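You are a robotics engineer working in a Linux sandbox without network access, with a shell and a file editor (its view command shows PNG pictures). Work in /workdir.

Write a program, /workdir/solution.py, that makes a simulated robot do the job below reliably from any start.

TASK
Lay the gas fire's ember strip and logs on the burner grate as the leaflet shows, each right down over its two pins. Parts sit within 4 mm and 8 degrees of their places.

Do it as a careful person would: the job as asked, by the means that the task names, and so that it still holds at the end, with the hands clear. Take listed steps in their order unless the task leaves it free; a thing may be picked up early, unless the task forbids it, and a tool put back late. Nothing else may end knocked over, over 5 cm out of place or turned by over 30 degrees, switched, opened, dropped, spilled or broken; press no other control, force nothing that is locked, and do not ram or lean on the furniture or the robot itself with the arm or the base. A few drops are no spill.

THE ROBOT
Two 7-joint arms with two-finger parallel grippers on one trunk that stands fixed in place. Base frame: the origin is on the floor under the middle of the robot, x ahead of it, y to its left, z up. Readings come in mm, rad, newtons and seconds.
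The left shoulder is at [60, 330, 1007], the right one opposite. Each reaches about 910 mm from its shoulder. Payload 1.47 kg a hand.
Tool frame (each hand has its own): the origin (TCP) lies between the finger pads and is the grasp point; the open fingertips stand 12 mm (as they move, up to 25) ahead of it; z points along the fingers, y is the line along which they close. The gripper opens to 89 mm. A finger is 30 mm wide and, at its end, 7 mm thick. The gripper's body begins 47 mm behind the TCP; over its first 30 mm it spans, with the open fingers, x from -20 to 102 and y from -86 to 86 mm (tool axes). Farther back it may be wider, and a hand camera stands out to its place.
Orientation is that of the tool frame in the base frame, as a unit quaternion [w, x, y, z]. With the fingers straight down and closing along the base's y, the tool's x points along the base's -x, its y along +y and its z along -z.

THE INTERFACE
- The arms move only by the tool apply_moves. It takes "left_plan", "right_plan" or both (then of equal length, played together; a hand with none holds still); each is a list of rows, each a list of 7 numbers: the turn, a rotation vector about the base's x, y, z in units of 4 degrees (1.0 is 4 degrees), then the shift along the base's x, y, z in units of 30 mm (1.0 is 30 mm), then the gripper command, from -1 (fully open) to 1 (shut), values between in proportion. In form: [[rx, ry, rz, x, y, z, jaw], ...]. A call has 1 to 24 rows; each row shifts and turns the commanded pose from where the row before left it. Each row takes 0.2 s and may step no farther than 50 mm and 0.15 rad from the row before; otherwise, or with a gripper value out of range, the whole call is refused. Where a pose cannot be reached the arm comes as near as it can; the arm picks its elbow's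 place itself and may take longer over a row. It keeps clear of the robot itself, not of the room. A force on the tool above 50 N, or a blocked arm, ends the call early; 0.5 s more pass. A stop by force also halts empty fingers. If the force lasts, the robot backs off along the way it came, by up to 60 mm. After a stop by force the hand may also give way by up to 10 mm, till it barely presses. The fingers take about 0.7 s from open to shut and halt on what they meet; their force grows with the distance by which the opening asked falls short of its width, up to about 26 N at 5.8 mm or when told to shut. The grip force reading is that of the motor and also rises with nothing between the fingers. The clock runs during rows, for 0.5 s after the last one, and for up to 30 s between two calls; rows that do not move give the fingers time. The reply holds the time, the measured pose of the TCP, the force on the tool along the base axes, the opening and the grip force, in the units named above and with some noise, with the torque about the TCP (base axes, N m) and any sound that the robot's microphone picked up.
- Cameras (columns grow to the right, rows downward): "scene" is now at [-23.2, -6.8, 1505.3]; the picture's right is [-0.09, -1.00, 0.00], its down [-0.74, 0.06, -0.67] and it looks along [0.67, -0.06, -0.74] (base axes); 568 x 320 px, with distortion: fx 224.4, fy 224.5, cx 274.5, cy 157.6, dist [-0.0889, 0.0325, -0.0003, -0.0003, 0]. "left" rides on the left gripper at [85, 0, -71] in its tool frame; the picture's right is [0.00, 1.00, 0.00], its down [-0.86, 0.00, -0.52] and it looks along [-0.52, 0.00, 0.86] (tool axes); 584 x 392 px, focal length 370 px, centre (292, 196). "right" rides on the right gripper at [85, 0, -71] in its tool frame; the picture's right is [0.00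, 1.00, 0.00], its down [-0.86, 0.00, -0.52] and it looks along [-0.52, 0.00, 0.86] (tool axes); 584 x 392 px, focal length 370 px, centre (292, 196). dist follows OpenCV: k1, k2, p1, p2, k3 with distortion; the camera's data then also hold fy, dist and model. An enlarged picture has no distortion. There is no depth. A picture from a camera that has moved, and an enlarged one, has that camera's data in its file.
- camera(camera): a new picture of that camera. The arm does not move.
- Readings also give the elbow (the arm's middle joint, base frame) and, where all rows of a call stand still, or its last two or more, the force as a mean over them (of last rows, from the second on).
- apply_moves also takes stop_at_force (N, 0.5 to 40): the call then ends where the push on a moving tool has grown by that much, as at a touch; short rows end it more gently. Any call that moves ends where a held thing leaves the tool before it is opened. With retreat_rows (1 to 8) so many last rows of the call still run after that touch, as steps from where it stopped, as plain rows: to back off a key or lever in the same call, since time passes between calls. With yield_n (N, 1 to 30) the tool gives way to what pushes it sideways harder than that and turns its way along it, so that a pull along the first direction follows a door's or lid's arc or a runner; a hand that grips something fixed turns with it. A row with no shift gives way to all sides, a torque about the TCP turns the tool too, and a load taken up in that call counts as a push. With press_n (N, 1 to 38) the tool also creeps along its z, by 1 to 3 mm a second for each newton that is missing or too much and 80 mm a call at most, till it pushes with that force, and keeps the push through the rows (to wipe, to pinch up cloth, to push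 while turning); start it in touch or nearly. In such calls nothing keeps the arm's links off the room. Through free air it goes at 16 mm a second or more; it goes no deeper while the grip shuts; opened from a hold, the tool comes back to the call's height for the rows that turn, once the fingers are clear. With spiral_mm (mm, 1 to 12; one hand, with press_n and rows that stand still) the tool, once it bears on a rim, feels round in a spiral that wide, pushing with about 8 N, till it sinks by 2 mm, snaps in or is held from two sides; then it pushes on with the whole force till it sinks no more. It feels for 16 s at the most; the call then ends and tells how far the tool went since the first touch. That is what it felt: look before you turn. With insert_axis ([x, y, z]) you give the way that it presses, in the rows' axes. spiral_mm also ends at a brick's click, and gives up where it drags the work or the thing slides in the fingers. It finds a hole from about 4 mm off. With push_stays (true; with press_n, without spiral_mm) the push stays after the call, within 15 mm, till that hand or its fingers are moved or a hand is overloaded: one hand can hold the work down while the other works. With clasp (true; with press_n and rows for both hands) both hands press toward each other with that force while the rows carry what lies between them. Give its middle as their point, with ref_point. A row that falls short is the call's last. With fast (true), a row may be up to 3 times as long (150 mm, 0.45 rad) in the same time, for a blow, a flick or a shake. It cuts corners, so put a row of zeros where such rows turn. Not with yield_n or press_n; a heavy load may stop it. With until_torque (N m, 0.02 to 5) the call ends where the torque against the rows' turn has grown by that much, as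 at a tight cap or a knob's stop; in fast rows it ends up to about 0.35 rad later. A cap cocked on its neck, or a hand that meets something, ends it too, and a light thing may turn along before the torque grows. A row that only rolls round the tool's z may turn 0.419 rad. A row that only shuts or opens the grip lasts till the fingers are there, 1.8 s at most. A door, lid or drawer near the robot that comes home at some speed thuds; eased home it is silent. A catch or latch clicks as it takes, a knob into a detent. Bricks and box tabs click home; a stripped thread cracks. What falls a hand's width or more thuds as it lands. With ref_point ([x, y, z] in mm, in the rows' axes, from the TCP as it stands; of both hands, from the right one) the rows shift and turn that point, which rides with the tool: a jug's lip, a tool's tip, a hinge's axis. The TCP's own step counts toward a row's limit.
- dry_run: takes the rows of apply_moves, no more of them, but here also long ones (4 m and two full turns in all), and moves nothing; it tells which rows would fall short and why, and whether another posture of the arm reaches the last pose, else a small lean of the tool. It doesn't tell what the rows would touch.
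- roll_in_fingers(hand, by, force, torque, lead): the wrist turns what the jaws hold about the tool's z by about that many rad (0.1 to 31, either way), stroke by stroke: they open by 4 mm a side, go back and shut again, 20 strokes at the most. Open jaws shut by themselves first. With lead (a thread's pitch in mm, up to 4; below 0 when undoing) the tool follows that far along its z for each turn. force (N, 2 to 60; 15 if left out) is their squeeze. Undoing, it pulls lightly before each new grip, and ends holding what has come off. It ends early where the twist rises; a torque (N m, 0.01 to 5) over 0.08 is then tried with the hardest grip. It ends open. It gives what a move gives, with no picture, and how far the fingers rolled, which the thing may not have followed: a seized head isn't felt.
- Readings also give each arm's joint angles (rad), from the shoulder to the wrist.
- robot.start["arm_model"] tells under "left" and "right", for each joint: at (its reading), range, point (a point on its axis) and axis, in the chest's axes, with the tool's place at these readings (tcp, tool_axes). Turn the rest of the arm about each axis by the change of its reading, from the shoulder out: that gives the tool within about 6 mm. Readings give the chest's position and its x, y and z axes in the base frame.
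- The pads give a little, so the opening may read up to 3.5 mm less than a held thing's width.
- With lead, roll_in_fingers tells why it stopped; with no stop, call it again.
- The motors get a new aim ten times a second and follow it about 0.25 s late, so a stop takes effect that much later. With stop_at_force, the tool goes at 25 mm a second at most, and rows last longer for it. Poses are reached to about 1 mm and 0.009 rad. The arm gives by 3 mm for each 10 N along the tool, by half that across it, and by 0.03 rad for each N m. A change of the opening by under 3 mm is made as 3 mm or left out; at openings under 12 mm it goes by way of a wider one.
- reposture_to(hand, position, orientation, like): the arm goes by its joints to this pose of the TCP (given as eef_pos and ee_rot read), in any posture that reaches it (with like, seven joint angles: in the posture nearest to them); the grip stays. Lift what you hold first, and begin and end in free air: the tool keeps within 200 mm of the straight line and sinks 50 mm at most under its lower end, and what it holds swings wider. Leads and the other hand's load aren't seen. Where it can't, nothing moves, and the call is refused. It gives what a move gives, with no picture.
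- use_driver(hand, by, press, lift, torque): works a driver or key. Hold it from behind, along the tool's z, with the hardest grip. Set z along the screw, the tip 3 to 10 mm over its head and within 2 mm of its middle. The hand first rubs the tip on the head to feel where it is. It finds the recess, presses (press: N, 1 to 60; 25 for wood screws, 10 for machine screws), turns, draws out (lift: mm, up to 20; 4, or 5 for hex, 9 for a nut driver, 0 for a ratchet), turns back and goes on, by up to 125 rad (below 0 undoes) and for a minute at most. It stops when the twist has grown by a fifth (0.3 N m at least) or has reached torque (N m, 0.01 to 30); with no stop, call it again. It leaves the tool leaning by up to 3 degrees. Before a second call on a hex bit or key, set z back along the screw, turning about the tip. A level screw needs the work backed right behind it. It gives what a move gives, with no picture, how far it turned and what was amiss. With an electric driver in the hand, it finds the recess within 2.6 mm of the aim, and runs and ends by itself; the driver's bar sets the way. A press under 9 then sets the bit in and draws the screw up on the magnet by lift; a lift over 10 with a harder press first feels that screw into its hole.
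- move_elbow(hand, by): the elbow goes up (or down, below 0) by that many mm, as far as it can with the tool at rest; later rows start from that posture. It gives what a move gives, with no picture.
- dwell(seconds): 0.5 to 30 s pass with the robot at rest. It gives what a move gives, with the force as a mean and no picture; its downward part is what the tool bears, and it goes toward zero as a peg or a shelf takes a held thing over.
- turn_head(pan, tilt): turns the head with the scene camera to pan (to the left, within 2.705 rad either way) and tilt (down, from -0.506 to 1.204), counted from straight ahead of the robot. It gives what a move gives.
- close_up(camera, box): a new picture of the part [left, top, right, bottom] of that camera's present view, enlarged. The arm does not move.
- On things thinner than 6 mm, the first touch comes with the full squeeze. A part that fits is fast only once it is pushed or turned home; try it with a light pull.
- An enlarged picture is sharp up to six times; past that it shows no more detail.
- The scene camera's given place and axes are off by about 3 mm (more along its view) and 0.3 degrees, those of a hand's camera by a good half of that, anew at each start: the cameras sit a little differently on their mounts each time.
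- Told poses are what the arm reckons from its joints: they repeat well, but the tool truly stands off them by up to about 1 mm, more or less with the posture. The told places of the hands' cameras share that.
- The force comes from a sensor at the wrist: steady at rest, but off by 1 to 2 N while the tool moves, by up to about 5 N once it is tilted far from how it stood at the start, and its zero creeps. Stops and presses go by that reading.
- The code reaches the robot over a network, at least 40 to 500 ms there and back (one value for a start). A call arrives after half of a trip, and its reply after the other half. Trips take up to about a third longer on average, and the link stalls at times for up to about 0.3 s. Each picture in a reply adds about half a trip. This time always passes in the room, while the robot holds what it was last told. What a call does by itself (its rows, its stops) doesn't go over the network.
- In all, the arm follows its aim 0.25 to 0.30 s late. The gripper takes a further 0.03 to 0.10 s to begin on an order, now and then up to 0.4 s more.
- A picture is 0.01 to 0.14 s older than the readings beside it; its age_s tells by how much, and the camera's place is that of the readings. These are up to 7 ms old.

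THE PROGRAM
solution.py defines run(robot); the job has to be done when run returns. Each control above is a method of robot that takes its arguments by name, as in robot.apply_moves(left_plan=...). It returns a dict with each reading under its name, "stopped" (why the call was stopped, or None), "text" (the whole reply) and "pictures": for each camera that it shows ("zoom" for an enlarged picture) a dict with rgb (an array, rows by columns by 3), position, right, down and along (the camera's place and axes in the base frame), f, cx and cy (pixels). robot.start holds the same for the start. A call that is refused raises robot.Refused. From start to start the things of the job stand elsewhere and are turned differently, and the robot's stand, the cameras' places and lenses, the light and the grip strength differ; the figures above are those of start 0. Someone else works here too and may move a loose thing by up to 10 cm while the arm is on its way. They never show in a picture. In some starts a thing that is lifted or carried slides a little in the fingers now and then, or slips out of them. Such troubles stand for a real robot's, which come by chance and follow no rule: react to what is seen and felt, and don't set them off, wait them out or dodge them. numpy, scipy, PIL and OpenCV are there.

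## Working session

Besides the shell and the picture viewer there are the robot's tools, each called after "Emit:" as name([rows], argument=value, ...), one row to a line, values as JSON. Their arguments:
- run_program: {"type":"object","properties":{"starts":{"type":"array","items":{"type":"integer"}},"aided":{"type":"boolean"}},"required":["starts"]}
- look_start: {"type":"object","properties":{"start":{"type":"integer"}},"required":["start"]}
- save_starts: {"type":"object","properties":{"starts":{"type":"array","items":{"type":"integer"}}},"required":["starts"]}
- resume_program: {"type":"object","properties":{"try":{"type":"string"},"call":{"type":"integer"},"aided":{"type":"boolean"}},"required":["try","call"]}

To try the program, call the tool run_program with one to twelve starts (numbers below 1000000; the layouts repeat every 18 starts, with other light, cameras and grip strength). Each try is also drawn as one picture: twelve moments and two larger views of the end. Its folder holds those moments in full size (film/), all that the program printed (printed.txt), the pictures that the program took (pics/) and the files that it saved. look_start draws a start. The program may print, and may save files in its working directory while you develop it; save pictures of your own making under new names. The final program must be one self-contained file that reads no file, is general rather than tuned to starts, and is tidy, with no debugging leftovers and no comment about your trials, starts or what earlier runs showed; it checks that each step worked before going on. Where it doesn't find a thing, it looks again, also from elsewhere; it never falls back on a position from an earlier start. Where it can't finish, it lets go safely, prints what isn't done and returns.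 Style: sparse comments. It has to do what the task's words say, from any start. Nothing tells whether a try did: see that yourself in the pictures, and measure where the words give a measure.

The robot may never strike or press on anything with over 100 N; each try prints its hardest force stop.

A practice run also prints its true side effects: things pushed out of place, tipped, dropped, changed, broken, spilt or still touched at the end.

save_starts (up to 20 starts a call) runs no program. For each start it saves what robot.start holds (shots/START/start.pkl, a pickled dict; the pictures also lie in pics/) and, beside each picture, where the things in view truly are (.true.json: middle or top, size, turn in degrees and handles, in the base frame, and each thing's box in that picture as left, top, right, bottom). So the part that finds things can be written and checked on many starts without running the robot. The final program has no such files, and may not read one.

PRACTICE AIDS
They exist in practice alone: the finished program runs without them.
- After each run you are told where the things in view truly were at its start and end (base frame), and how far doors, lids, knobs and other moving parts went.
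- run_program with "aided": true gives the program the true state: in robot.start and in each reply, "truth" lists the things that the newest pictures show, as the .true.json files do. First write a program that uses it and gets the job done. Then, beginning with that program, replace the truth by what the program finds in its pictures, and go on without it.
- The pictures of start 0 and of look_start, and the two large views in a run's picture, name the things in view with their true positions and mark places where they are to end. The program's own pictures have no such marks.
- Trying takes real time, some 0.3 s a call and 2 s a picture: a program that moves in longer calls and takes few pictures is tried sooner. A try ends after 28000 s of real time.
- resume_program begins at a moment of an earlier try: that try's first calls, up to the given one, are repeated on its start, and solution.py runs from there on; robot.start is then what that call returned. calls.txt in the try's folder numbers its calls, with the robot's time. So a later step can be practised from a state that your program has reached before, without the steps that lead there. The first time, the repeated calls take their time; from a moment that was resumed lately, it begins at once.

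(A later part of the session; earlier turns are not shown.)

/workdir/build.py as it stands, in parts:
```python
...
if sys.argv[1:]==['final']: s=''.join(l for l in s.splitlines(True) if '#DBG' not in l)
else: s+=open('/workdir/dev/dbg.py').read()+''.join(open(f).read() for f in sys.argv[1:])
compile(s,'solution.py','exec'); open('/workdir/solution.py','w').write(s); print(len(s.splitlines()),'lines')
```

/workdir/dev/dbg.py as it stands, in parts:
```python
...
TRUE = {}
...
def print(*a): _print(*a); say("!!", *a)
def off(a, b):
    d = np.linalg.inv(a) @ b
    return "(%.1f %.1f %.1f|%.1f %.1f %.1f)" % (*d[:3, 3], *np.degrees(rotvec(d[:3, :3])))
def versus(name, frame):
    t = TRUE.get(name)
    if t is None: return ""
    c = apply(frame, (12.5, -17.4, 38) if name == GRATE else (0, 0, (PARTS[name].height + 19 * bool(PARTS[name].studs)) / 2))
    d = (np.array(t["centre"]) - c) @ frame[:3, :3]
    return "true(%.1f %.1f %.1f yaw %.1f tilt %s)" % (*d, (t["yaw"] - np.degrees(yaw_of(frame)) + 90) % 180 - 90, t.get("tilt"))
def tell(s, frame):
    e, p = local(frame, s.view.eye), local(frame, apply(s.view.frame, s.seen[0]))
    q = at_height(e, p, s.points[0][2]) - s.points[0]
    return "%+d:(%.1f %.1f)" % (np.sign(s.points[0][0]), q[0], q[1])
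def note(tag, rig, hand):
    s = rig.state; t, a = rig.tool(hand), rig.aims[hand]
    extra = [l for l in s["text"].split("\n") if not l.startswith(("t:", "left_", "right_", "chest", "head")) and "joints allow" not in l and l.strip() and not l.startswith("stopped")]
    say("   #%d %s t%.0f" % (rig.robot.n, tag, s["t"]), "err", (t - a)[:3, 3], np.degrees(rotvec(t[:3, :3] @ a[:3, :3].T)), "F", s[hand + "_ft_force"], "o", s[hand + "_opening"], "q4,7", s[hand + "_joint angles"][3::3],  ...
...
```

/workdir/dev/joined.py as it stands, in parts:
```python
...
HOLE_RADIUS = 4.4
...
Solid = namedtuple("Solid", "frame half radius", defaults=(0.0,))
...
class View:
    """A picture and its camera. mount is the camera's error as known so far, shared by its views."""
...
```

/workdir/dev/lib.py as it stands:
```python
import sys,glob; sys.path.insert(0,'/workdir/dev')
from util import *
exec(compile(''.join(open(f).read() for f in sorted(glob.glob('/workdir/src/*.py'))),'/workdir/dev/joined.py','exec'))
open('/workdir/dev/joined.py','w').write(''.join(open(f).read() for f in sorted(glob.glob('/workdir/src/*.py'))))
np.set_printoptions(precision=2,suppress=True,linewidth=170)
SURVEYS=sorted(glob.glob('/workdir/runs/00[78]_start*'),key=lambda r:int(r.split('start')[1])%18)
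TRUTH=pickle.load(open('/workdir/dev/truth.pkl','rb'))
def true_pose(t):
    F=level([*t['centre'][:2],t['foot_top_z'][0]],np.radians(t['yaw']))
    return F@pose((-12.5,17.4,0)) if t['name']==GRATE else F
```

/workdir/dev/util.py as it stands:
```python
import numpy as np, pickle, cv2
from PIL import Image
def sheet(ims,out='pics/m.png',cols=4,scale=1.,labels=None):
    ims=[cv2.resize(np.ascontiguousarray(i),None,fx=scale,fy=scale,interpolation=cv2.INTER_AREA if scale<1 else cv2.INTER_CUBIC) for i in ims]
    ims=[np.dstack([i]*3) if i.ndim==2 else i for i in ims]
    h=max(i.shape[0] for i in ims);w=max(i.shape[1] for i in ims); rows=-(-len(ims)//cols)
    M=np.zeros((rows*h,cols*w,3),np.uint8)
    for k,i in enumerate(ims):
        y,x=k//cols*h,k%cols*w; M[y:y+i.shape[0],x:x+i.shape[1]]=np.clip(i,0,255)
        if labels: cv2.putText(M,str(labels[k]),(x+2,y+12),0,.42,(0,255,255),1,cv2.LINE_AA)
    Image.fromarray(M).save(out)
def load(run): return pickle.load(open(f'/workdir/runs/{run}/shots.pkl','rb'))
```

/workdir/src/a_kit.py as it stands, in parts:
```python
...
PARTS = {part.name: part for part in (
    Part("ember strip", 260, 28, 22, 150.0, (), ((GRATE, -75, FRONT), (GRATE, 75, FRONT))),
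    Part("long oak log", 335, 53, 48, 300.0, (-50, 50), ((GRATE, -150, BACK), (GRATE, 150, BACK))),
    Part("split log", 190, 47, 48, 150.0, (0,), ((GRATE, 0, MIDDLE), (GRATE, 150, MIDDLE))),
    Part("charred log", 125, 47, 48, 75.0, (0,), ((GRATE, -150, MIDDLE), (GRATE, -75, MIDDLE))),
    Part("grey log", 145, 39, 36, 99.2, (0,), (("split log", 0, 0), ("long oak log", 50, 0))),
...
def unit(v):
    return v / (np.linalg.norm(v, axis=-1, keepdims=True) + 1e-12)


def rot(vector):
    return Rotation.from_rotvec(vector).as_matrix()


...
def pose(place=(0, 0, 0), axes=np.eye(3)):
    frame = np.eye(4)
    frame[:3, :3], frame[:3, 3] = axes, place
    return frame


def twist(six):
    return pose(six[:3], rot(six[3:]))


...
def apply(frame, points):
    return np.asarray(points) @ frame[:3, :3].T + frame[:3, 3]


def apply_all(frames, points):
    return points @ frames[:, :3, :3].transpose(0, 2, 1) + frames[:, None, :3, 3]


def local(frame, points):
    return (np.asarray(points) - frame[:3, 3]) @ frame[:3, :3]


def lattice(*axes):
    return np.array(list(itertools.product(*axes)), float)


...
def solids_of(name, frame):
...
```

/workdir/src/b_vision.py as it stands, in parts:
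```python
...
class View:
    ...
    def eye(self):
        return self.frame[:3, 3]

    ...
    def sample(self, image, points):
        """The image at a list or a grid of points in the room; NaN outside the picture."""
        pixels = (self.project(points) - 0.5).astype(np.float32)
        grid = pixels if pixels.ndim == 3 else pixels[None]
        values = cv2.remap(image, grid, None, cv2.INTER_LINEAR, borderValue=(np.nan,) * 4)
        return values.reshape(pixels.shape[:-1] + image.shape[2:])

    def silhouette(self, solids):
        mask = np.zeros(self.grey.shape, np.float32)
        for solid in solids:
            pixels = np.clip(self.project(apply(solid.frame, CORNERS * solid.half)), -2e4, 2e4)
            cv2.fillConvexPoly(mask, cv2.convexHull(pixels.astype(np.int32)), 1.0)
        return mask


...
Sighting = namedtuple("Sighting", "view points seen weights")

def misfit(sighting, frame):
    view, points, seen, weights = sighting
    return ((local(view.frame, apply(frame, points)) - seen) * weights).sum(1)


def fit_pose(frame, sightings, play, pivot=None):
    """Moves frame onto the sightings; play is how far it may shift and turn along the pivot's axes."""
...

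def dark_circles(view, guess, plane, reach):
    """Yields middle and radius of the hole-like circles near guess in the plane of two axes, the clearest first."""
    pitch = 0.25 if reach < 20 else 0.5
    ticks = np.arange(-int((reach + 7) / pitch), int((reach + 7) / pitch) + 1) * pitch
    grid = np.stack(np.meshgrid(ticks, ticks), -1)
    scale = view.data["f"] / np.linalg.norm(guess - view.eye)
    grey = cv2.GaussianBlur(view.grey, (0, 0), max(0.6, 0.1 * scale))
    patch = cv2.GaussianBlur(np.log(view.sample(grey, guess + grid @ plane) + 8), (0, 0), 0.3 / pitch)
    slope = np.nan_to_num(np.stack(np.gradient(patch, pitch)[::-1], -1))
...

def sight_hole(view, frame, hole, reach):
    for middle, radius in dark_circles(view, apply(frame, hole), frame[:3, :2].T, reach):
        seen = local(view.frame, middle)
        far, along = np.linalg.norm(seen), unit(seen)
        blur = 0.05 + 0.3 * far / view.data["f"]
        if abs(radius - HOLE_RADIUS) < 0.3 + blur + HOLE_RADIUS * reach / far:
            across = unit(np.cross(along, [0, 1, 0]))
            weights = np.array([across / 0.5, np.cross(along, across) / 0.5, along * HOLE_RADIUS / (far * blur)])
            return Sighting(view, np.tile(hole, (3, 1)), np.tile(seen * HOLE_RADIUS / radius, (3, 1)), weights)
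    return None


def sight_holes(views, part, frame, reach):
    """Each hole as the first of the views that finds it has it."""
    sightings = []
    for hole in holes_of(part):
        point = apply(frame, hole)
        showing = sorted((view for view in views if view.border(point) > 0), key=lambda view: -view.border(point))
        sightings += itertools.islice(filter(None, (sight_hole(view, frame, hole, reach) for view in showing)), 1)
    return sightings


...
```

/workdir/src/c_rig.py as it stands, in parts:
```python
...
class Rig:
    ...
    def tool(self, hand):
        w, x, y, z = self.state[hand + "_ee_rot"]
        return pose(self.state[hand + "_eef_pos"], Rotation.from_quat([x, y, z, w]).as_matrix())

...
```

Emit:
run_program(starts=[0,1,4,8,12,16], aided=true)

```text
start 0: the program ran to its end; ended at 237 s after 186 calls; force stops 0; side effects: none; picture: runs/013_start0/film.png
truly, at the start (base frame, mm): burner grate middle [725.0, -122.0, 778.0], turned -85.0 degrees; ember strip middle [648.0, 235.0, 751.0], turned 5.0 degrees; long oak log middle [743.0, 144.0, 773.0], turned 7.0 degrees; charred log middle [628.0, -609.0, 773.0], turned 127.0 degrees; split log middle [629.0, -382.0, 773.0], turned -1.0 degrees; birch log middle [628.0, -465.0, 767.0], turned 7.0 degrees; grey log middle [623.0, 367.0, 767.0], turned 162.0 degrees; thin branch middle [807.0, -533.0, 753.0], turned -61.0 degrees
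truly, at the end (base frame, mm): burner grate middle [725.0, -122.0, 778.0], turned -85.0 degrees; ember strip middle [648.0, 235.0, 751.0], turned 5.0 degrees; long oak log middle [743.0, 144.0, 773.0], turned 7.0 degrees; charred log middle [654.0, -570.0, 773.0], turned 150.0 degrees; split log middle [862.0, -574.0, 764.0], turned 29.0 degrees; birch log middle [698.0, -237.0, 817.0], turned 79.0 degrees; grey log middle [623.0, 367.0, 767.0], turned 162.0 degrees; thin branch middle [805.0, -169.0, 812.0], turned -81.0 degrees
laid 0 calls 186 real 231

start 1: the program ran to its end; ended at 215 s after 154 calls; force stops 0; side effects: none; picture: runs/013_start1/film.png
truly, at the start (base frame, mm): burner grate middle [648.0, -125.0, 778.0], turned -89.0 degrees; ember strip middle [746.0, 244.0, 751.0], turned -7.0 degrees; long oak log middle [749.0, 133.0, 773.0], turned 1.0 degrees; charred log middle [627.0, -605.0, 773.0], turned 102.0 degrees; split log middle [640.0, -372.0, 773.0], turned 6.0 degrees; birch log middle [677.0, -472.0, 767.0], turned -1.0 degrees; grey log middle [575.0, 368.0, 767.0], turned -56.0 degrees; thin branch middle [916.0, -491.0, 753.0], turned 152.0 degrees
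truly, at the end (base frame, mm): 
laid 0 calls 154 real 201

start 4: the program ran to its end; ended at 220 s after 154 calls; force stops 0; side effects: none; picture: runs/013_start4/film.png
truly, at the start (base frame, mm): burner grate middle [685.0, -117.0, 778.0], turned -83.0 degrees; ember strip middle [690.0, 224.0, 751.0], turned -2.0 degrees; long oak log middle [701.0, 150.0, 773.0], turned 5.0 degrees; charred log middle [614.0, -564.0, 773.0], turned -43.0 degrees; split log middle [696.0, -377.0, 773.0], turned 3.0 degrees; birch log middle [671.0, -454.0, 767.0], turned -8.0 degrees; grey log middle [729.0, 334.0, 767.0], turned 70.0 degrees; thin branch middle [854.0, -570.0, 753.0], turned 161.0 degrees
truly, at the end (base frame, mm): burner grate middle [685.0, -117.0, 778.0], turned -83.0 degrees; ember strip middle [690.0, 224.0, 751.0], turned -2.0 degrees; long oak log middle [701.0, 150.0, 773.0], turned 5.0 degrees; charred log middle [578.0, -673.0, 764.0], turned -30.0 degrees; split log middle [658.0, -215.0, 809.0], turned -102.0 degrees; birch log middle [671.0, -452.0, 767.0], turned -7.0 degrees; grey log middle [729.0, 334.0, 767.0], turned 70.0 degrees; thin branch middle [754.0, -189.0, 803.0], turned -104.0 degrees
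laid 0 calls 154 real 206

start 8: the program ran to its end; ended at 250 s after 191 calls; force stops 0; side effects: none; picture: runs/013_start8/film.png
truly, at the start (base frame, mm): burner grate middle [717.0, 15.0, 778.0], turned 1.0 degrees; ember strip middle [669.0, 276.0, 751.0], turned 2.0 degrees; long oak log middle [727.0, 213.0, 773.0], turned 0.0 degrees; charred log middle [591.0, -531.0, 773.0], turned 147.0 degrees; split log middle [628.0, -248.0, 773.0], turned 2.0 degrees; birch log middle [661.0, -416.0, 767.0], turned -13.0 degrees; grey log middle [709.0, 433.0, 767.0], turned -33.0 degrees; thin branch middle [818.0, -379.0, 753.0], turned -106.0 degrees
truly, at the end (base frame, mm): burner grate middle [717.0, 15.0, 778.0], turned 1.0 degrees; ember strip middle [669.0, 276.0, 751.0], turned 2.0 degrees; long oak log middle [765.0, 47.0, 823.0], turned 2.0 degrees; charred log middle [692.0, -512.0, 764.0], turned 125.0 degrees; split log middle [659.0, -167.0, 764.0], turned 0.0 degrees; birch log middle [661.0, -416.0, 767.0], turned -13.0 degrees; grey log middle [709.0, 433.0, 767.0], turned -33.0 degrees; thin branch middle [815.0, -322.0, 753.0], turned -114.0 degrees
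laid 0 calls 191 real 223

start 12: the program ran to its end; ended at 254 s after 188 calls; force stops 0; side effects: none; picture: runs/013_start12/film.png
truly, at the start (base frame, mm): burner grate middle [708.0, -103.0, 778.0], turned -84.0 degrees; ember strip middle [668.0, 255.0, 751.0], turned 6.0 degrees; long oak log middle [710.0, 145.0, 773.0], turned 0.0 degrees; charred log middle [633.0, -613.0, 773.0], turned -18.0 degrees; split log middle [735.0, -348.0, 773.0], turned 1.0 degrees; birch log middle [618.0, -453.0, 767.0], turned 174.0 degrees; grey log middle [648.0, 421.0, 767.0], turned 125.0 degrees
truly, at the end (base frame, mm): burner grate middle [708.0, -103.0, 778.0], turned -84.0 degrees; ember strip middle [668.0, 255.0, 751.0], turned 6.0 degrees; long oak log middle [710.0, 145.0, 773.0], turned 0.0 degrees; charred log middle [687.0, -531.0, 764.0], turned -25.0 degrees; split log middle [952.0, -639.0, 764.0], turned 60.0 degrees; birch log middle [618.0, -453.0, 767.0], turned 174.0 degrees; grey log middle [743.0, 28.0, 803.0], turned 100.0 degrees; thin branch middle [891.0, -446.0, 753.0], turned 151.0 degrees
laid 0 calls 188 real 229

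start 16: the program ran to its end; ended at 308 s after 219 calls; force stops 0; side effects: none; picture: runs/013_start16/film.png
truly, at the start (base frame, mm): burner grate middle [700.0, -109.0, 778.0], turned -89.0 degrees; ember strip middle [733.0, 240.0, 751.0], turned 2.0 degrees; long oak log middle [750.0, 147.0, 773.0], turned -6.0 degrees; charred log middle [753.0, -577.0, 773.0], turned 86.0 degrees; split log middle [641.0, -358.0, 773.0], turned 176.0 degrees; birch log middle [716.0, -455.0, 767.0], turned 0.0 degrees; grey log middle [713.0, 334.0, 767.0], turned -33.0 degrees; thin branch middle [878.0, -368.0, 753.0], turned 180.0 degrees
truly, at the end (base frame, mm): burner grate middle [700.0, -109.0, 778.0], turned -89.0 degrees; ember strip middle [733.0, 240.0, 751.0], turned 2.0 degrees; long oak log middle [712.0, -109.0, 824.0], turned 67.0 degrees; charred log middle [720.0, -702.0, 764.0], turned 180.0 degrees; split log middle [930.0, -617.0, 764.0], turned -120.0 degrees; birch log middle [716.0, -455.0, 767.0], turned 0.0 degrees; grey log middle [652.0, -98.0, 817.0], turned -103.0 degrees; thin branch middle [829.0, -142.0, 792.0], turned -147.0 degrees
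laid 0 calls 219 real 273
```

```bash
cd /workdir; cat >> dev/lib.py <<'E'
def shots(run):
    out=[]
    with open(f'/workdir/runs/{run}/shots.bin','rb') as f:
        while True:
            try: out.append(pickle.load(f))
            except EOFError: return out
class Run:
    def __init__(s,run):
        s.name=run; s.shots=shots(run); s.__dict__.update(pickle.load(open(f'/workdir/runs/{run}/job.pkl','rb'))); s.leaflet=[Solid(*x) for x in s.leaflet]
    def views(s,a,b):
        return [View(dict(p,rgb=cv2.imdecode(p['rgb'],1)),s.mounts[p['cam']]) for p in s.shots if a<p['n']<=b]
def show(v,g=.7): return np.ascontiguousarray(np.clip((v.rgb/255)**g*255,0,255).astype(np.uint8))
E
cat > dev/t5.py <<'E'
from lib import *
ims=[];lab=[]
for r in sorted(glob.glob('runs/013_*')):
    R=Run(r[5:])
    for c in pickle.load(open(r+'/cases.pkl','rb')):
        V=R.views(*c['views']); t=c['truth']; print(r[9:],c['name'],t['centre'],t['yaw'],t['tilt'],len(V))
        if t['tilt']>5 and len(V)>1 and (c['name'] not in('split log','charred log') or len(ims)<8):
            ims+=[show(V[0]),show(V[-1])]; lab+=[r[9:]+c['name']+str(t['tilt']),'']
sheet(ims[:24],cols=4,scale=.75,labels=lab)
E
python3 dev/t5.py
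```

```text
start0 thin branch [805.0, -169.0, 813.0] -81.0 7 4
start0 birch log [698.0, -237.0, 817.0] 79.0 0 4
start0 charred log [654.0, -570.0, 773.0] 150.0 0 4
start0 split log [862.0, -574.0, 764.0] 29.0 90 3
start1 thin branch [910.0, -633.0, 753.0] -151.0 173 3
start1 charred log [627.0, -605.0, 773.0] 102.0 0 4
start1 split log [640.0, -372.0, 773.0] 6.0 0 4
start12 thin branch [891.0, -446.0, 753.0] 151.0 180 4
start12 grey log [743.0, 28.0, 803.0] 100.0 144 4
start12 charred log [687.0, -531.0, 764.0] -25.0 90 4
start12 split log [952.0, -639.0, 764.0] 60.0 90 3
start16 thin branch [823.0, -147.0, 794.0] -149.0 32 4
start16 grey log [659.0, -99.0, 818.0] -93.0 8 4
start16 charred log [720.0, -702.0, 764.0] 180.0 90 3
start16 split log [930.0, -617.0, 764.0] -120.0 90 3
start16 long oak log [712.0, -109.0, 824.0] 67.0 8 4
start4 thin branch [754.0, -189.0, 803.0] -104.0 0 4
start4 charred log [578.0, -673.0, 764.0] -30.0 90 4
start4 split log [658.0, -215.0, 809.0] -102.0 133 4
start8 thin branch [815.0, -322.0, 753.0] -114.0 0 4
start8 charred log [692.0, -512.0, 764.0] 125.0 90 4
start8 split log [659.0, -167.0, 764.0] 0.0 90 4
start8 long oak log [765.0, 47.0, 823.0] 2.0 0 4
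```

View /workdir/pics/m.png

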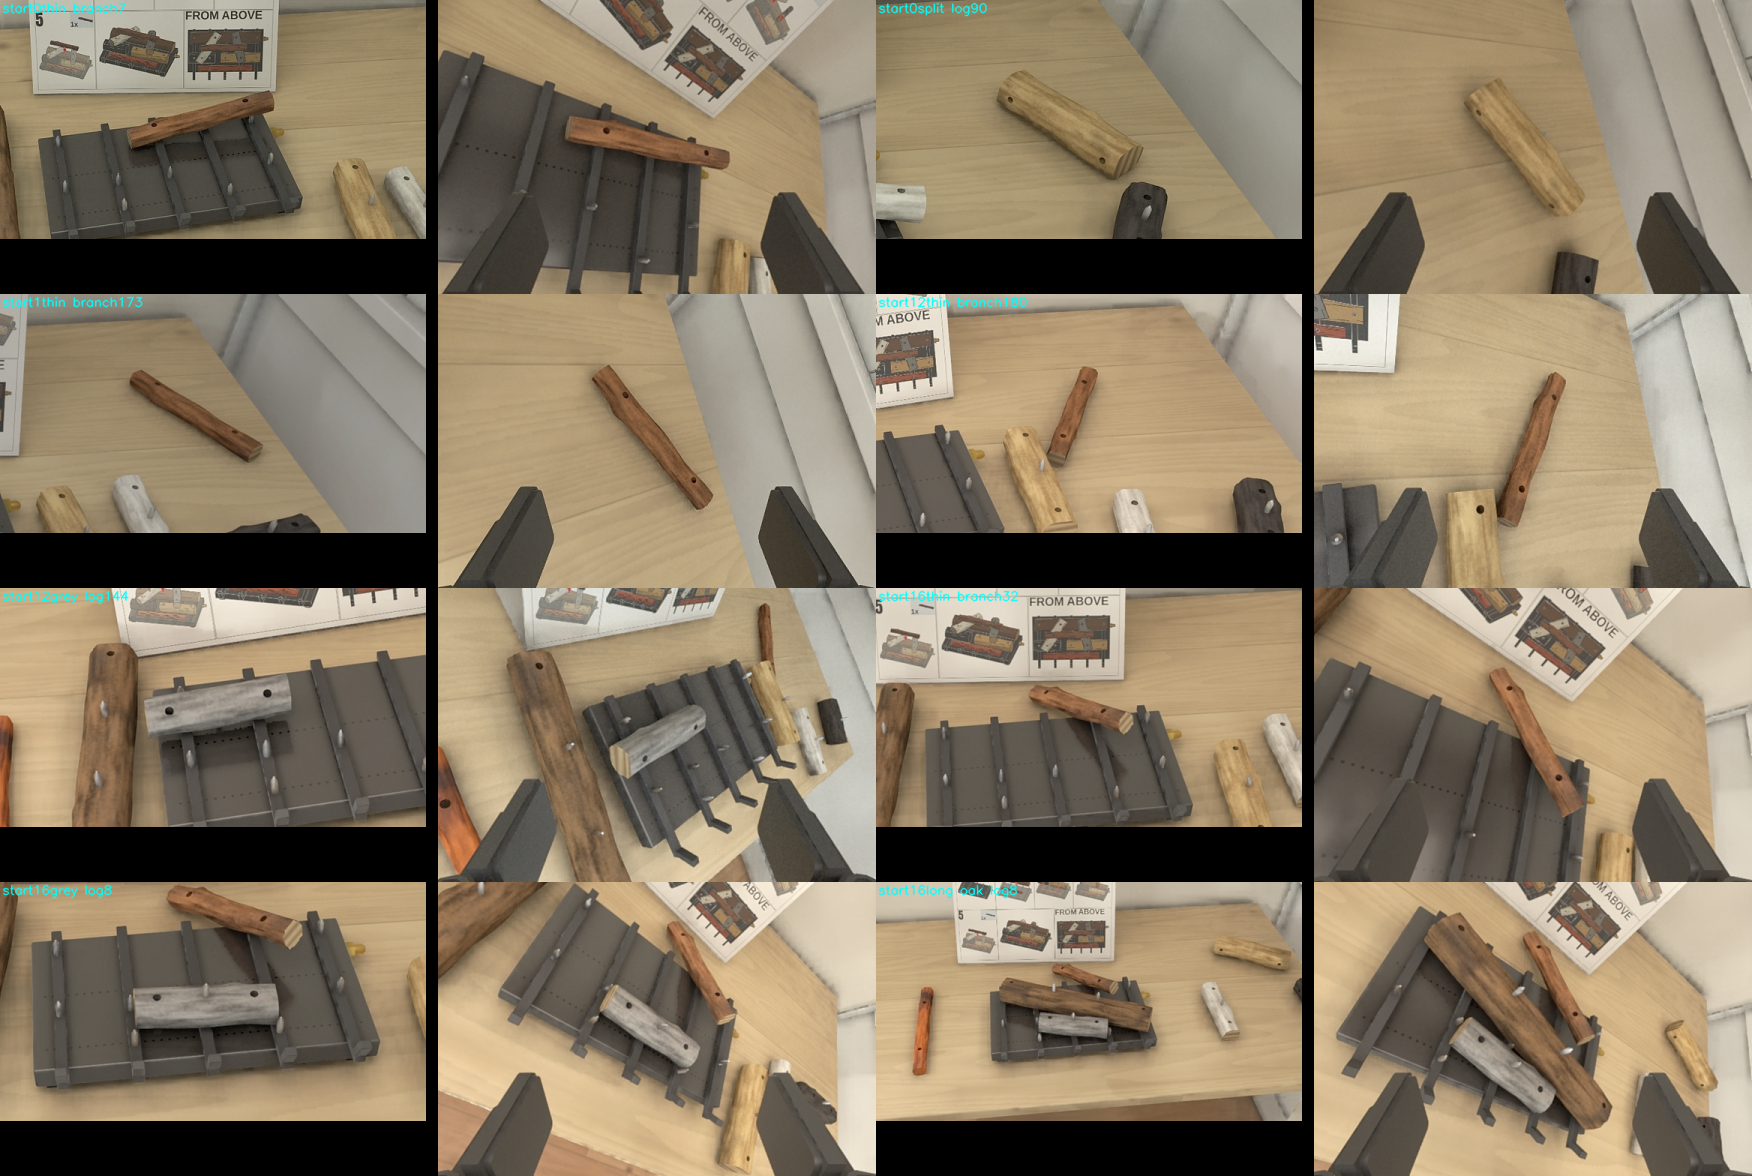

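```bash
cd /workdir; python3 - <<'E'
s=open('src/a_kit.py').read()
s=s.replace('''    frame = np.eye(4)
    frame[:3, :3], frame[:3, 3] = axes, place
    return frame


def twist(six):
    return pose(six[:3], rot(six[3:]))
''','''    frame = np.zeros(np.broadcast_shapes(np.shape(place)[:-1], np.shape(axes)[:-2]) + (4, 4))
    frame[..., :3, :3], frame[..., :3, 3], frame[..., 3, 3] = axes, place, 1
    return frame


def twist(six):
    return pose(six[..., :3], rot(six[..., 3:]))
''')
s=s.rstrip()+'''


def back_of(part):
    """Points all over the part's upper side."""
    points = lattice(np.arange(3, part.length - 3) - part.length / 2, np.linspace(-0.36, 0.36, 25) * part.width, (0,))
    points[:, 2] = part.height / 2 * (1 + (1 - abs(2 * points[:, 1] / part.width) ** 2.6) ** (1 / 2.6))
    return points


'''
open('src/a_kit.py','w').write(s)
s=open('src/b_vision.py').read()
s=s.replace('''    def silhouette(self, solids):''','''    def grain(self, point, coarseness):
        """The picture's pattern of that many mm at the distance of point, with even contrast."""
        blur = max(0.7, coarseness * self.data["f"] / np.linalg.norm(point - self.eye))
        band = cv2.GaussianBlur(np.log(self.grey + 8), (0, 0), blur)
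        band -= cv2.GaussianBlur(band, (0, 0), 2.5 * blur)
        return band / np.sqrt(cv2.GaussianBlur(band ** 2, (0, 0), 4 * blur) + 1e-5)

    def silhouette(self, solids):''')
s=s.replace('''def dark_circles(''','''def climb(score, frame, pivot, spread, rounds=16):
    """The pose near frame that score, which takes many at once, likes best; and that score."""
    random, rest = np.random.default_rng(0), np.linalg.inv(pivot) @ frame
    mean, scatter = np.zeros(6), np.diag(np.square(spread))
    for _ in range(rounds):
        tries = random.multivariate_normal(mean, scatter, 250)
        best = tries[np.argsort(-score(pivot @ twist(tries) @ rest))[:20]]
        mean, scatter = best.mean(0), 0.3 * scatter + 0.7 * (best - mean).T @ (best - mean) / len(best)
    frame = pivot @ twist(mean) @ rest
    return frame, score(frame[None])[0]


class Bark:
    """The pattern on a part's upper side, from a view in which its pose is known."""

    def __init__(self, part, view, frame):
        points = back_of(part)
        studs = [Solid(stud.frame, stud.half + 3) for stud in solids_of(part.name, frame)[1:]]
        points = points[view.sample(view.silhouette(studs), apply(frame, points)) == 0]
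        self.points = np.random.default_rng(0).permutation(points)[:1200]
        self.view, self.frame = view, frame

    def find(self, view, frame, pivot, spread):
        """The part's pose in another view, and the likeness there (1 at best)."""
        def likeness(frames):
            seen = np.nan_to_num(view.sample(grain, apply_all(frames, self.points)))
            return unit(seen) @ unit(known)

        middle = self.points.mean(0)
        for coarseness, scale in ((1.2, 1.0), (0.5, 0.3)):
            known = self.view.sample(self.view.grain(apply(self.frame, middle), coarseness), apply(self.frame, self.points))
            grain = view.grain(apply(frame, middle), coarseness)
            frame, score = climb(likeness, frame, pivot, scale * np.array(spread), 10)
        return frame, score


def dark_circles(''')
open('src/b_vision.py','w').write(s)
E
cat >> dev/lib.py <<'E'
_d=open('/workdir/dev/dbg.py').read(); exec(_d[_d.index('def off('):_d.index('def note(')]); TRUE={}
def tool_of(st,h):
    w,x,y,z=st[h+'_ee_rot']; return pose(st[h+'_eef_pos'],Rotation.from_quat([x,y,z,w]).as_matrix())
E
cat > dev/t6.py <<'E'
from lib import *
import re,time
for r in sys.argv[1:]:
    R=Run('012_start'+r); L=open(f'runs/012_start{r}/log.txt').read().split('\n')
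    for i,l in enumerate(L):
        if ' cost ' in l and l[0]!=' ': name=[n for n in PARTS if l.startswith(n)][0]; part=PARTS[name]; head=' '.join(l.split(' cost ')[1].split()[2:6])
        if ' shut ' in l: a=int(l.split()[0][1:])
        if ' carried ' in l:
            b=int(l.split()[0][1:]); va,vb=R.views(a,a+1)[0],R.views(b,b+1)[0]; h=va.data['cam']; sc=R.views(b+1,b+2)
            F=true_pose(va.data['truth'][name]); F[2,3]=740; S=sight_holes([va],part,F,6)+sight_holes(R.views(a+1,a+2),part,F,6)
            F=fit_pose(F,S,np.array([2,2,0,0,0,.005]))[0]
            Ta,Tb=tool_of(va.data['state'],h),tool_of(vb.data['state'],h); G=Tb@np.linalg.inv(Ta)@F
            piv=G@pose((local(G,apply(Tb,(0,0,15)))[0],0,part.height/2)); t0=time.time()
            N,s=Bark(part,va,F).find(vb,G,piv,(4,.3,6,.03,.06,.003)); TRUE.update(vb.data['truth'])
            print(r,name[:4],head,'%.2f'%s,off(G,N),versus(name,N),*[tell(x,N) for x in sight_holes([vb],part,N,6)],'|',*[tell(x,N) for x in sight_holes(sc,part,N,8)])
print(time.time()-t0)
E
(python3 dev/t6.py 4 13 > /tmp/a.txt & python3 dev/t6.py 6 0 8 > /tmp/b.txt; wait); cat /tmp/a.txt /tmp/b.txt
```

```text
4 embe o+25 p+10 r+0 d7 0.62 (1.4 0.8 -2.1|1.3 -4.3 0.3) true(-0.5 -0.8 -0.6 yaw 0.3 tilt 5) +1:(0.1 0.1) | -1:(-0.9 -1.4) +1:(-1.1 -1.5)
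4 long o-12 p+30 r-6 d7 0.72 (0.4 0.8 -0.0|0.7 -0.2 -0.0) true(-0.1 -0.7 0.3 yaw 0.3 tilt 0) | -1:(-0.3 -0.7) +1:(-0.1 1.1)
4 spli o-0 p-10 r+0 d7 0.71 (0.1 0.7 -0.0|0.3 0.1 -0.1) true(-0.2 0.0 0.1 yaw 0.2 tilt 0) +1:(0.3 0.3) | -1:(0.1 0.0) +1:(0.1 0.7)
4 char o+12 p-10 r+0 d7 0.48 (3.2 -1.3 -5.0|-1.5 -4.0 0.3) true(-2.4 0.3 -0.3 yaw 0.1 tilt 4) +1:(0.0 -0.3) | -1:(-2.0 -1.0)
4 grey o+0 p+0 r+0 d13 0.82 (8.4 -1.9 -13.1|-4.3 -0.7 -0.3) true(0.1 0.5 0.5 yaw 0.2 tilt 4) +1:(0.0 -0.2) | -1:(0.0 0.3)
4 grey o+0 p+10 r+0 d10 0.81 (0.5 0.5 -8.3|0.2 -2.0 -0.1) true(0.4 -0.6 -0.1 yaw -0.1 tilt 2) +1:(0.4 0.1) | -1:(0.3 -0.7)
4 birc o+0 p+10 r+0 d10 0.73 (-0.3 -0.4 -0.6|-0.7 0.3 -0.1) true(0.6 0.8 0.9 yaw -0.1 tilt 0) +1:(0.1 0.0) | -1:(-0.2 0.1)
4 thin o+0 p+30 r+0 d5 0.70 (0.5 0.0 0.6|1.5 -1.1 -0.2) true(0.3 0.5 -0.6 yaw 0.3 tilt 0) -1:(0.2 0.2) | -1:(0.2 0.3) +1:(-0.7 -2.8)
13 embe o+25 p+30 r+0 d3 0.84 (0.0 0.8 0.1|1.4 0.4 0.0) true(0.2 0.6 0.4 yaw -0.2 tilt 0) +1:(-0.2 0.1) | -1:(-0.4 0.4)
13 long o-0 p+20 r+0 d13 0.90 (0.2 -1.0 -6.5|-0.9 -1.2 -0.1) true(-0.2 0.3 0.6 yaw -0.3 tilt 1) | -1:(-0.0 0.4) +1:(-0.1 -2.2)
13 long o-0 p+10 r+0 d13 0.88 (-0.2 0.8 -0.4|0.9 -0.1 -0.3) true(0.5 0.2 0.3 yaw 0.9 tilt 0) | -1:(0.7 -0.9) +1:(-0.2 0.7)
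13 spli o-25 p+20 r+0 d5 0.87 (1.0 1.4 -2.3|1.5 -2.5 -0.2) true(0.7 -1.3 0.4 yaw -0.3 tilt 3) | +1:(0.5 -0.4)
13 char o+0 p+30 r+0 d5 0.81 (0.6 -1.5 -2.5|-2.2 -0.6 -0.2) true(-0.4 0.7 -0.4 yaw -0.3 tilt 0) -1:(0.1 -0.0) |
13 grey o+0 p+20 r+0 d10 0.87 (-0.1 -2.0 0.3|-3.0 0.1 -0.2) true(-0.4 1.1 0.1 yaw -0.5 tilt 0) +1:(-0.4 0.1) | -1:(-0.1 0.5) +1:(0.2 0.5)
13 birc o-0 p+30 r-6 d5 0.83 (-0.5 -1.8 0.3|-2.7 1.0 0.1) true(0.5 1.1 -0.7 yaw 0.1 tilt 0) +1:(0.1 -0.2) | +1:(-0.4 -0.6)
13 thin o-75 p+10 r+12 d5 0.92 (-0.1 -0.1 -0.1|0.2 0.1 -0.0) true(1.0 -0.2 0.2 yaw 0.1 tilt 0) +1:(1.0 -0.2) | +1:(-0.2 -0.0)
13 thin o+12 p+10 r+0 d8 0.71 (-0.0 0.6 -3.9|0.8 2.5 -0.2) true(-0.1 -0.4 -0.1 yaw -0.2 tilt 3) -1:(0.3 0.2) | +1:(0.7 -0.3)
0.31934022903442383
6 embe o+25 p+10 r+0 d7 0.61 (-1.9 1.2 1.6|3.1 2.4 0.2) true(0.3 -0.3 -1.5 yaw 0.4 tilt 0) +1:(0.1 0.3) | -1:(-0.5 -3.5) +1:(0.6 2.9)
6 long o-0 p+20 r+0 d13 0.80 (-0.2 -0.1 0.2|0.1 -0.0 0.1) true(2.9 -0.3 -0.4 yaw 0.3 tilt 1) | -1:(2.4 -0.2) +1:(2.6 -0.4)
6 spli o-0 p-10 r+0 d7 0.68 (-1.4 1.1 -5.9|0.6 1.5 -0.2) true(-0.4 -2.6 -0.5 yaw 0.7 tilt 0) +1:(-0.2 0.3) | -1:(-0.6 -4.2) +1:(0.8 1.0)
6 char o+0 p+10 r+0 d7 0.66 (-1.6 -1.0 -0.2|-2.0 1.1 -0.2) true(1.2 0.4 0.2 yaw 0.4 tilt 0) +1:(-0.6 -0.7) | -1:(0.7 0.3) +1:(0.7 -0.8)
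6 grey o+0 p+0 r+0 d10 0.79 (-0.6 0.8 -0.3|1.0 0.2 -0.0) true(1.0 -0.3 0.4 yaw 0.1 tilt 1) +1:(0.6 0.2) | -1:(0.4 -0.2) +1:(0.6 0.6)
6 grey o-0 p+10 r+0 d10 0.70 (-0.6 1.0 -0.8|1.2 2.6 0.4) true(0.7 -0.1 0.3 yaw -0.6 tilt 3) -1:(0.6 0.6) | +1:(0.4 -0.0)
6 birc o-12 p+0 r+0 d13 0.70 (-0.1 -1.3 0.3|-1.5 0.5 0.2) true(-0.9 0.1 -0.8 yaw 0.2 tilt 0) +1:(-0.2 -0.2) | -1:(-2.3 -0.9)
6 thin o-55 p+20 r+12 d2 0.75 (-0.2 -2.0 -1.2|-4.1 -0.9 0.1) true(1.3 1.9 -0.8 yaw 0.1 tilt 2) +1:(-0.5 0.5) | +1:(0.2 -0.1)
6 thin o+0 p+0 r+0 d10 0.78 (0.2 0.4 -0.3|2.1 0.2 -0.2) true(0.7 1.6 0.0 yaw -0.2 tilt 0) -1:(-0.3 0.2) | -1:(-0.1 0.6) +1:(0.1 1.3)
0 embe o+25 p-10 r+0 d7 0.66 (-1.8 0.5 -0.3|1.0 -6.1 0.2) true(0.9 0.9 0.3 yaw 0.1 tilt 7) +1:(0.3 0.3) | -1:(1.1 0.8) +1:(0.3 0.2)
0 long o-12 p+40 r-16 d5 0.85 (-1.0 -0.6 0.6|-0.6 0.9 -0.1) true(-0.1 1.4 -1.0 yaw 0.0 tilt 1) | -1:(0.8 5.3) +1:(-1.5 -0.6)
0 spli o-0 p-10 r+0 d7 0.78 (-0.5 0.8 0.1|0.5 0.3 -0.1) true(0.6 -0.1 0.2 yaw -0.3 tilt 0) +1:(-0.1 -0.1) | -1:(0.0 0.8) +1:(-0.7 0.5)
0 char o+12 p-10 r+0 d7 0.58 (-0.7 1.0 -3.9|0.7 2.5 0.2) true(-0.7 -0.8 0.2 yaw -0.7 tilt 3) -1:(-0.3 0.3) | +1:(-1.9 -0.3)
0 grey o+0 p+0 r+0 d13 0.79 (0.1 0.4 -0.1|0.4 0.1 0.1) true(0.8 -0.6 0.0 yaw 0.2 tilt 0) -1:(0.0 -0.4) | +1:(0.1 0.7)
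0 grey o-12 p+10 r+0 d10 0.86 (0.2 1.2 0.0|1.8 -0.2 0.0) true(0.1 -1.1 0.4 yaw -0.4 tilt 0) -1:(0.3 -0.2) | +1:(1.1 -0.0)
0 birc o-12 p+20 r+0 d8 0.80 (0.7 -0.7 -0.3|-1.0 -0.5 -0.1) true(-0.3 0.3 0.6 yaw 0.3 tilt 0) +1:(-0.0 -0.3) | -1:(1.0 -0.7)
0 thin o-38 p-0 r+12 d8 0.78 (1.4 0.2 -0.4|-0.3 -0.6 -0.2) true(-0.7 -0.1 0.0 yaw -0.3 tilt 0) -1:(0.2 0.3) | -1:(0.2 1.2) +1:(-0.6 -1.9)
8 embe o+25 p+20 r+0 d5 0.71 (0.0 -0.3 -0.4|-0.7 -0.2 0.2) true(-1.1 0.2 0.5 yaw -0.6 tilt 0) +1:(-0.0 0.1) | -1:(0.3 1.2)
8 long o+0 p+0 r+0 d10 0.75 (0.0 0.2 0.2|0.4 0.2 -0.1) true(-1.6 -0.9 0.3 yaw -0.1 tilt 0) | -1:(-0.4 -0.0)
8 spli o+12 p+30 r+0 d5 0.85 (-0.7 -0.1 -0.2|0.3 0.5 0.1) true(-0.1 -0.7 -2.3 yaw 0.5 tilt 2) +1:(-0.3 -0.2) | -1:(-6.5 -0.3)
8 char o+0 p+0 r-6 d10 0.63 (4.1 2.4 -0.3|5.4 -3.0 -1.8) true(-3.3 1.7 0.1 yaw 2.0 tilt 6) -1:(-0.2 0.4) | +1:(-1.0 2.7)
0.34263134002685547
```

```bash
cd /workdir; python3 - <<'E'
s=open('src/b_vision.py').read()
a=s.index("    def find(self, view, frame, pivot, spread):"); b=s.index("def dark_circles(")
s=s[:a]+'''    def find(self, view, frame, pivot, spread):
        """The part's pose in another view, and the likeness there (1 at best)."""
        def pattern(frames):
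            return unit(np.nan_to_num(view.sample(grain, apply_all(frames, self.points))))

        def moved(x):
            return pivot @ twist((x - 1) * spread) @ np.linalg.inv(pivot) @ frame

        middle = self.points.mean(0)
        for coarseness in (1.2, 0.5):
            known = unit(self.view.sample(self.view.grain(apply(self.frame, middle), coarseness), apply(self.frame, self.points)))
            grain = view.grain(apply(frame, middle), coarseness)
            frame = climb(lambda frames: pattern(frames) @ known, frame, pivot, spread * (coarseness / 1.2) ** 1.5, 10)[0]
        result = least_squares(lambda x: np.r_[pattern(moved(x)[None])[0] - known, 0.01 * (x - 1)], np.ones(6),
                               diff_step=0.02, loss="cauchy", f_scale=0.02, max_nfev=15)
        return moved(result.x), pattern(moved(result.x)[None])[0] @ known

    def sight(self, view, frame, pivot, spread):
        frame, likeness = self.find(view, frame, pivot, spread)
        return [sighting_of(view, point, apply(frame, point), 0.3, np.inf) for point in self.points[:12] if likeness > 0.35]


'''+s[b:]
s=s.replace('''def misfit(''','''def sighting_of(view, point, place, across, along):
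    """Says that point is at place, as uncertain as given across and along the line of sight."""
    seen = local(view.frame, place)
    side = unit(np.cross(seen, [0, 1, 0]))
    weights = np.array([side / across, np.cross(unit(seen), side) / across, unit(seen) / along])
    return Sighting(view, np.tile(point, (3, 1)), np.tile(seen, (3, 1)), weights)


def misfit(''')
a=s.index("def sight_hole("); b=s.index("def sight_holes(")
s=s[:a]+'''def sight_hole(view, frame, hole, reach):
    for middle, radius in dark_circles(view, apply(frame, hole), frame[:3, :2].T, reach):
        far = np.linalg.norm(middle - view.eye)
        blur = 0.05 + 0.3 * far / view.data["f"]
        if abs(radius - HOLE_RADIUS) < 0.3 + blur + HOLE_RADIUS * reach / far:
            place = view.eye + (middle - view.eye) * HOLE_RADIUS / radius
            return sighting_of(view, hole, place, 0.4, far * blur / HOLE_RADIUS)
    return None


'''+s[b:]
s=s.replace("band / np.sqrt(cv2.GaussianBlur(band ** 2, (0, 0), 4 * blur) + 1e-5)","band / np.sqrt(cv2.GaussianBlur(band ** 2, (0, 0), 4 * blur) + 2e-4)")
s=s.replace('''def climb(''','''def fit_held(frame, pivot, near, far):
    """The pose of a part that may have slid in the fingers, from the hand's own sightings and from others."""
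    slide, arm = np.array([1.5, 0.3, 2.0, 0.02, 0.025, 0.003]), np.array([0.7, 0.7, 0.6, 0.002, 0.002, 0.003])
    rest = np.linalg.inv(pivot) @ frame

    def frames(x):
        slid = twist(x[:6] * slide) @ rest
        return pivot @ slid, pivot @ twist(x[6:] * arm) @ slid

    def errors(x):
        told, true = frames(x)
        return np.concatenate([misfit(s, told) for s in near] + [misfit(s, true) for s in far] + [x])

    return frames(least_squares(errors, np.zeros(12), loss="soft_l1").x)[1]


def climb(''')
open('src/b_vision.py','w').write(s)
s=open('dev/t6.py').read()
a=s.index("            N,s=Bark")
s=s[:a]+'''            B=Bark(part,va,F).sight(vb,G,piv,np.array((4,.3,6,.03,.06,.003))); TRUE.update(vb.data['truth'])
            N=fit_held(G,piv,B,[]); H=sight_holes([vb],part,N,6); N=fit_held(G,piv,B+H,[]); S=sight_holes(sc,part,N,8); N2=fit_held(G,piv,B+H,S)
            print(r,name[:4],len(B),off(G,N),'|',*[tell(x,N) for x in S],off(N,N2),versus(name,N2))
print(time.time()-t0)
'''
open('dev/t6.py','w').write(s)
E
(python3 dev/t6.py 4 13 > /tmp/a.txt & python3 dev/t6.py 6 0 8 > /tmp/b.txt; wait); cat /tmp/a.txt /tmp/b.txt | grep "embe\|char\|spli\|long"
```

```text
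4 embe 12 (1.3 0.4 -2.3|0.1 -4.2 0.2) | -1:(-0.7 -1.5) +1:(-0.9 -1.2) (-0.5 -0.6 -0.6|-0.0 -0.0 0.0) true(0.2 -0.1 0.1 yaw 0.3 tilt 5)
4 long 12 (0.2 0.1 0.1|-0.1 0.1 -0.0) | -1:(0.1 0.5) +1:(-0.2 0.1) (-0.1 0.2 -0.2|0.0 -0.1 0.0) true(0.1 -0.7 0.4 yaw 0.3 tilt 0)
4 spli 12 (0.1 0.2 -0.0|-0.3 0.1 -0.0) | -1:(0.1 0.2) +1:(0.1 0.6) (0.1 0.2 0.2|-0.0 -0.0 0.0) true(-0.4 -0.0 -0.0 yaw 0.1 tilt 0)
4 char 12 (2.9 -0.8 -5.0|-1.0 -3.9 0.1) | -1:(-1.8 -1.3) (-1.7 -0.4 -0.5|-0.0 0.1 0.0) true(-0.5 0.5 0.2 yaw 0.3 tilt 4)
13 embe 12 (0.1 0.1 -0.2|-0.4 0.2 0.0) | -1:(0.2 0.3) (0.0 0.2 0.0|-0.0 0.0 -0.0) true(0.1 0.8 0.7 yaw -0.2 tilt 0)
13 long 12 (-0.0 -0.1 -6.3|0.2 -0.8 -0.1) | -1:(-1.4 1.1) +1:(1.1 -2.6) (0.1 -0.7 -0.2|0.0 -0.4 -0.4) true(-0.1 0.8 0.6 yaw 0.1 tilt 1)
13 long 12 (-0.3 0.3 -0.2|0.4 0.1 -0.0) | -1:(-0.3 0.3) +1:(0.4 -0.0) (0.1 0.1 -0.1|0.0 -0.1 -0.0) true(0.5 0.5 0.2 yaw 0.7 tilt 0)
13 spli 12 (0.9 0.4 -2.0|0.2 -2.4 -0.2) | +1:(0.6 -0.5) (-0.1 -0.2 -0.0|0.0 0.2 -0.0) true(0.6 -0.8 0.1 yaw -0.3 tilt 3)
13 char 12 (1.0 -0.3 -1.8|-0.6 -1.1 -0.1) | (0.0 -0.0 0.0|0.0 -0.0 -0.0) true(-0.5 0.3 -1.1 yaw -0.4 tilt 0)
6 embe 12 (-1.6 0.1 1.5|0.2 2.0 0.3) | -1:(-0.6 -3.0) +1:(0.3 2.5) (0.3 -0.2 -0.2|-0.3 -1.4 0.2) true(0.0 0.4 -1.2 yaw 0.2 tilt 0)
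6 long 12 (-0.2 0.0 0.3|0.3 0.1 0.0) | -1:(2.5 -0.3) +1:(2.6 -0.4) (2.4 -0.2 0.1|0.0 -0.0 0.0) true(0.5 -0.2 -0.6 yaw 0.4 tilt 1)
6 spli 12 (-1.0 0.3 -5.9|-0.3 1.1 0.1) | -1:(-0.6 -3.4) +1:(0.4 0.4) (0.8 -0.5 -0.7|0.0 -0.9 0.2) true(-0.9 -1.7 0.2 yaw 0.3 tilt 0)
6 char 12 (-0.3 -0.3 -0.3|-0.8 0.0 -0.0) | -1:(0.2 -0.1) +1:(0.2 0.1) (0.1 0.0 0.0|-0.0 0.1 0.0) true(0.3 0.3 0.2 yaw 0.2 tilt 0)
0 embe 12 (-1.6 0.3 -0.3|0.3 -6.1 0.1) | -1:(0.9 0.9) +1:(0.2 0.2) (0.4 0.2 -0.3|-0.0 -0.1 -0.0) true(0.4 0.9 0.7 yaw 0.0 tilt 7)
0 long 12 (-0.7 -0.1 0.8|-0.0 0.5 -0.0) | -1:(0.4 4.2) +1:(-1.4 0.8) (-0.6 0.5 -1.3|-0.1 -0.5 0.0) true(0.8 0.6 0.1 yaw -0.1 tilt 1)
0 spli 12 (-0.3 0.3 0.1|-0.0 0.2 -0.0) | -1:(-0.1 0.8) +1:(-0.7 0.6) (-0.4 0.2 -0.3|-0.1 -0.1 0.0) true(0.9 -0.1 0.4 yaw -0.3 tilt 0)
0 char 12 (-0.6 0.4 -3.8|0.0 2.3 0.1) | +1:(-1.8 0.0) (-1.7 0.0 0.1|-0.0 0.1 -0.0) true(0.9 -0.6 -0.0 yaw -0.6 tilt 3)
8 embe 12 (0.1 0.0 -0.3|-0.0 -0.0 0.1) | -1:(-0.2 1.0) (0.0 0.7 -0.1|-0.0 -0.1 -0.1) true(-1.2 -0.7 0.5 yaw -0.4 tilt 0)
8 long 12 (-0.0 -0.1 0.1|-0.1 0.1 -0.1) | -1:(-0.3 -0.1) (0.0 -0.1 -0.1|-0.0 -0.1 0.0) true(-1.6 -0.8 0.4 yaw -0.1 tilt 0)
8 spli 12 (0.1 0.1 -1.6|0.5 -0.6 0.0) | -1:(-3.0 -0.6) (0.2 -0.5 -1.0|-0.0 -0.8 0.1) true(0.1 -0.3 0.1 yaw 0.5 tilt 2)
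8 char 12 (2.3 2.1 -0.3|4.3 -1.6 -0.7) | +1:(-1.2 1.4) (-0.7 1.2 0.4|0.1 0.0 0.3) true(-1.7 0.3 -0.4 yaw 0.6 tilt 6)
```

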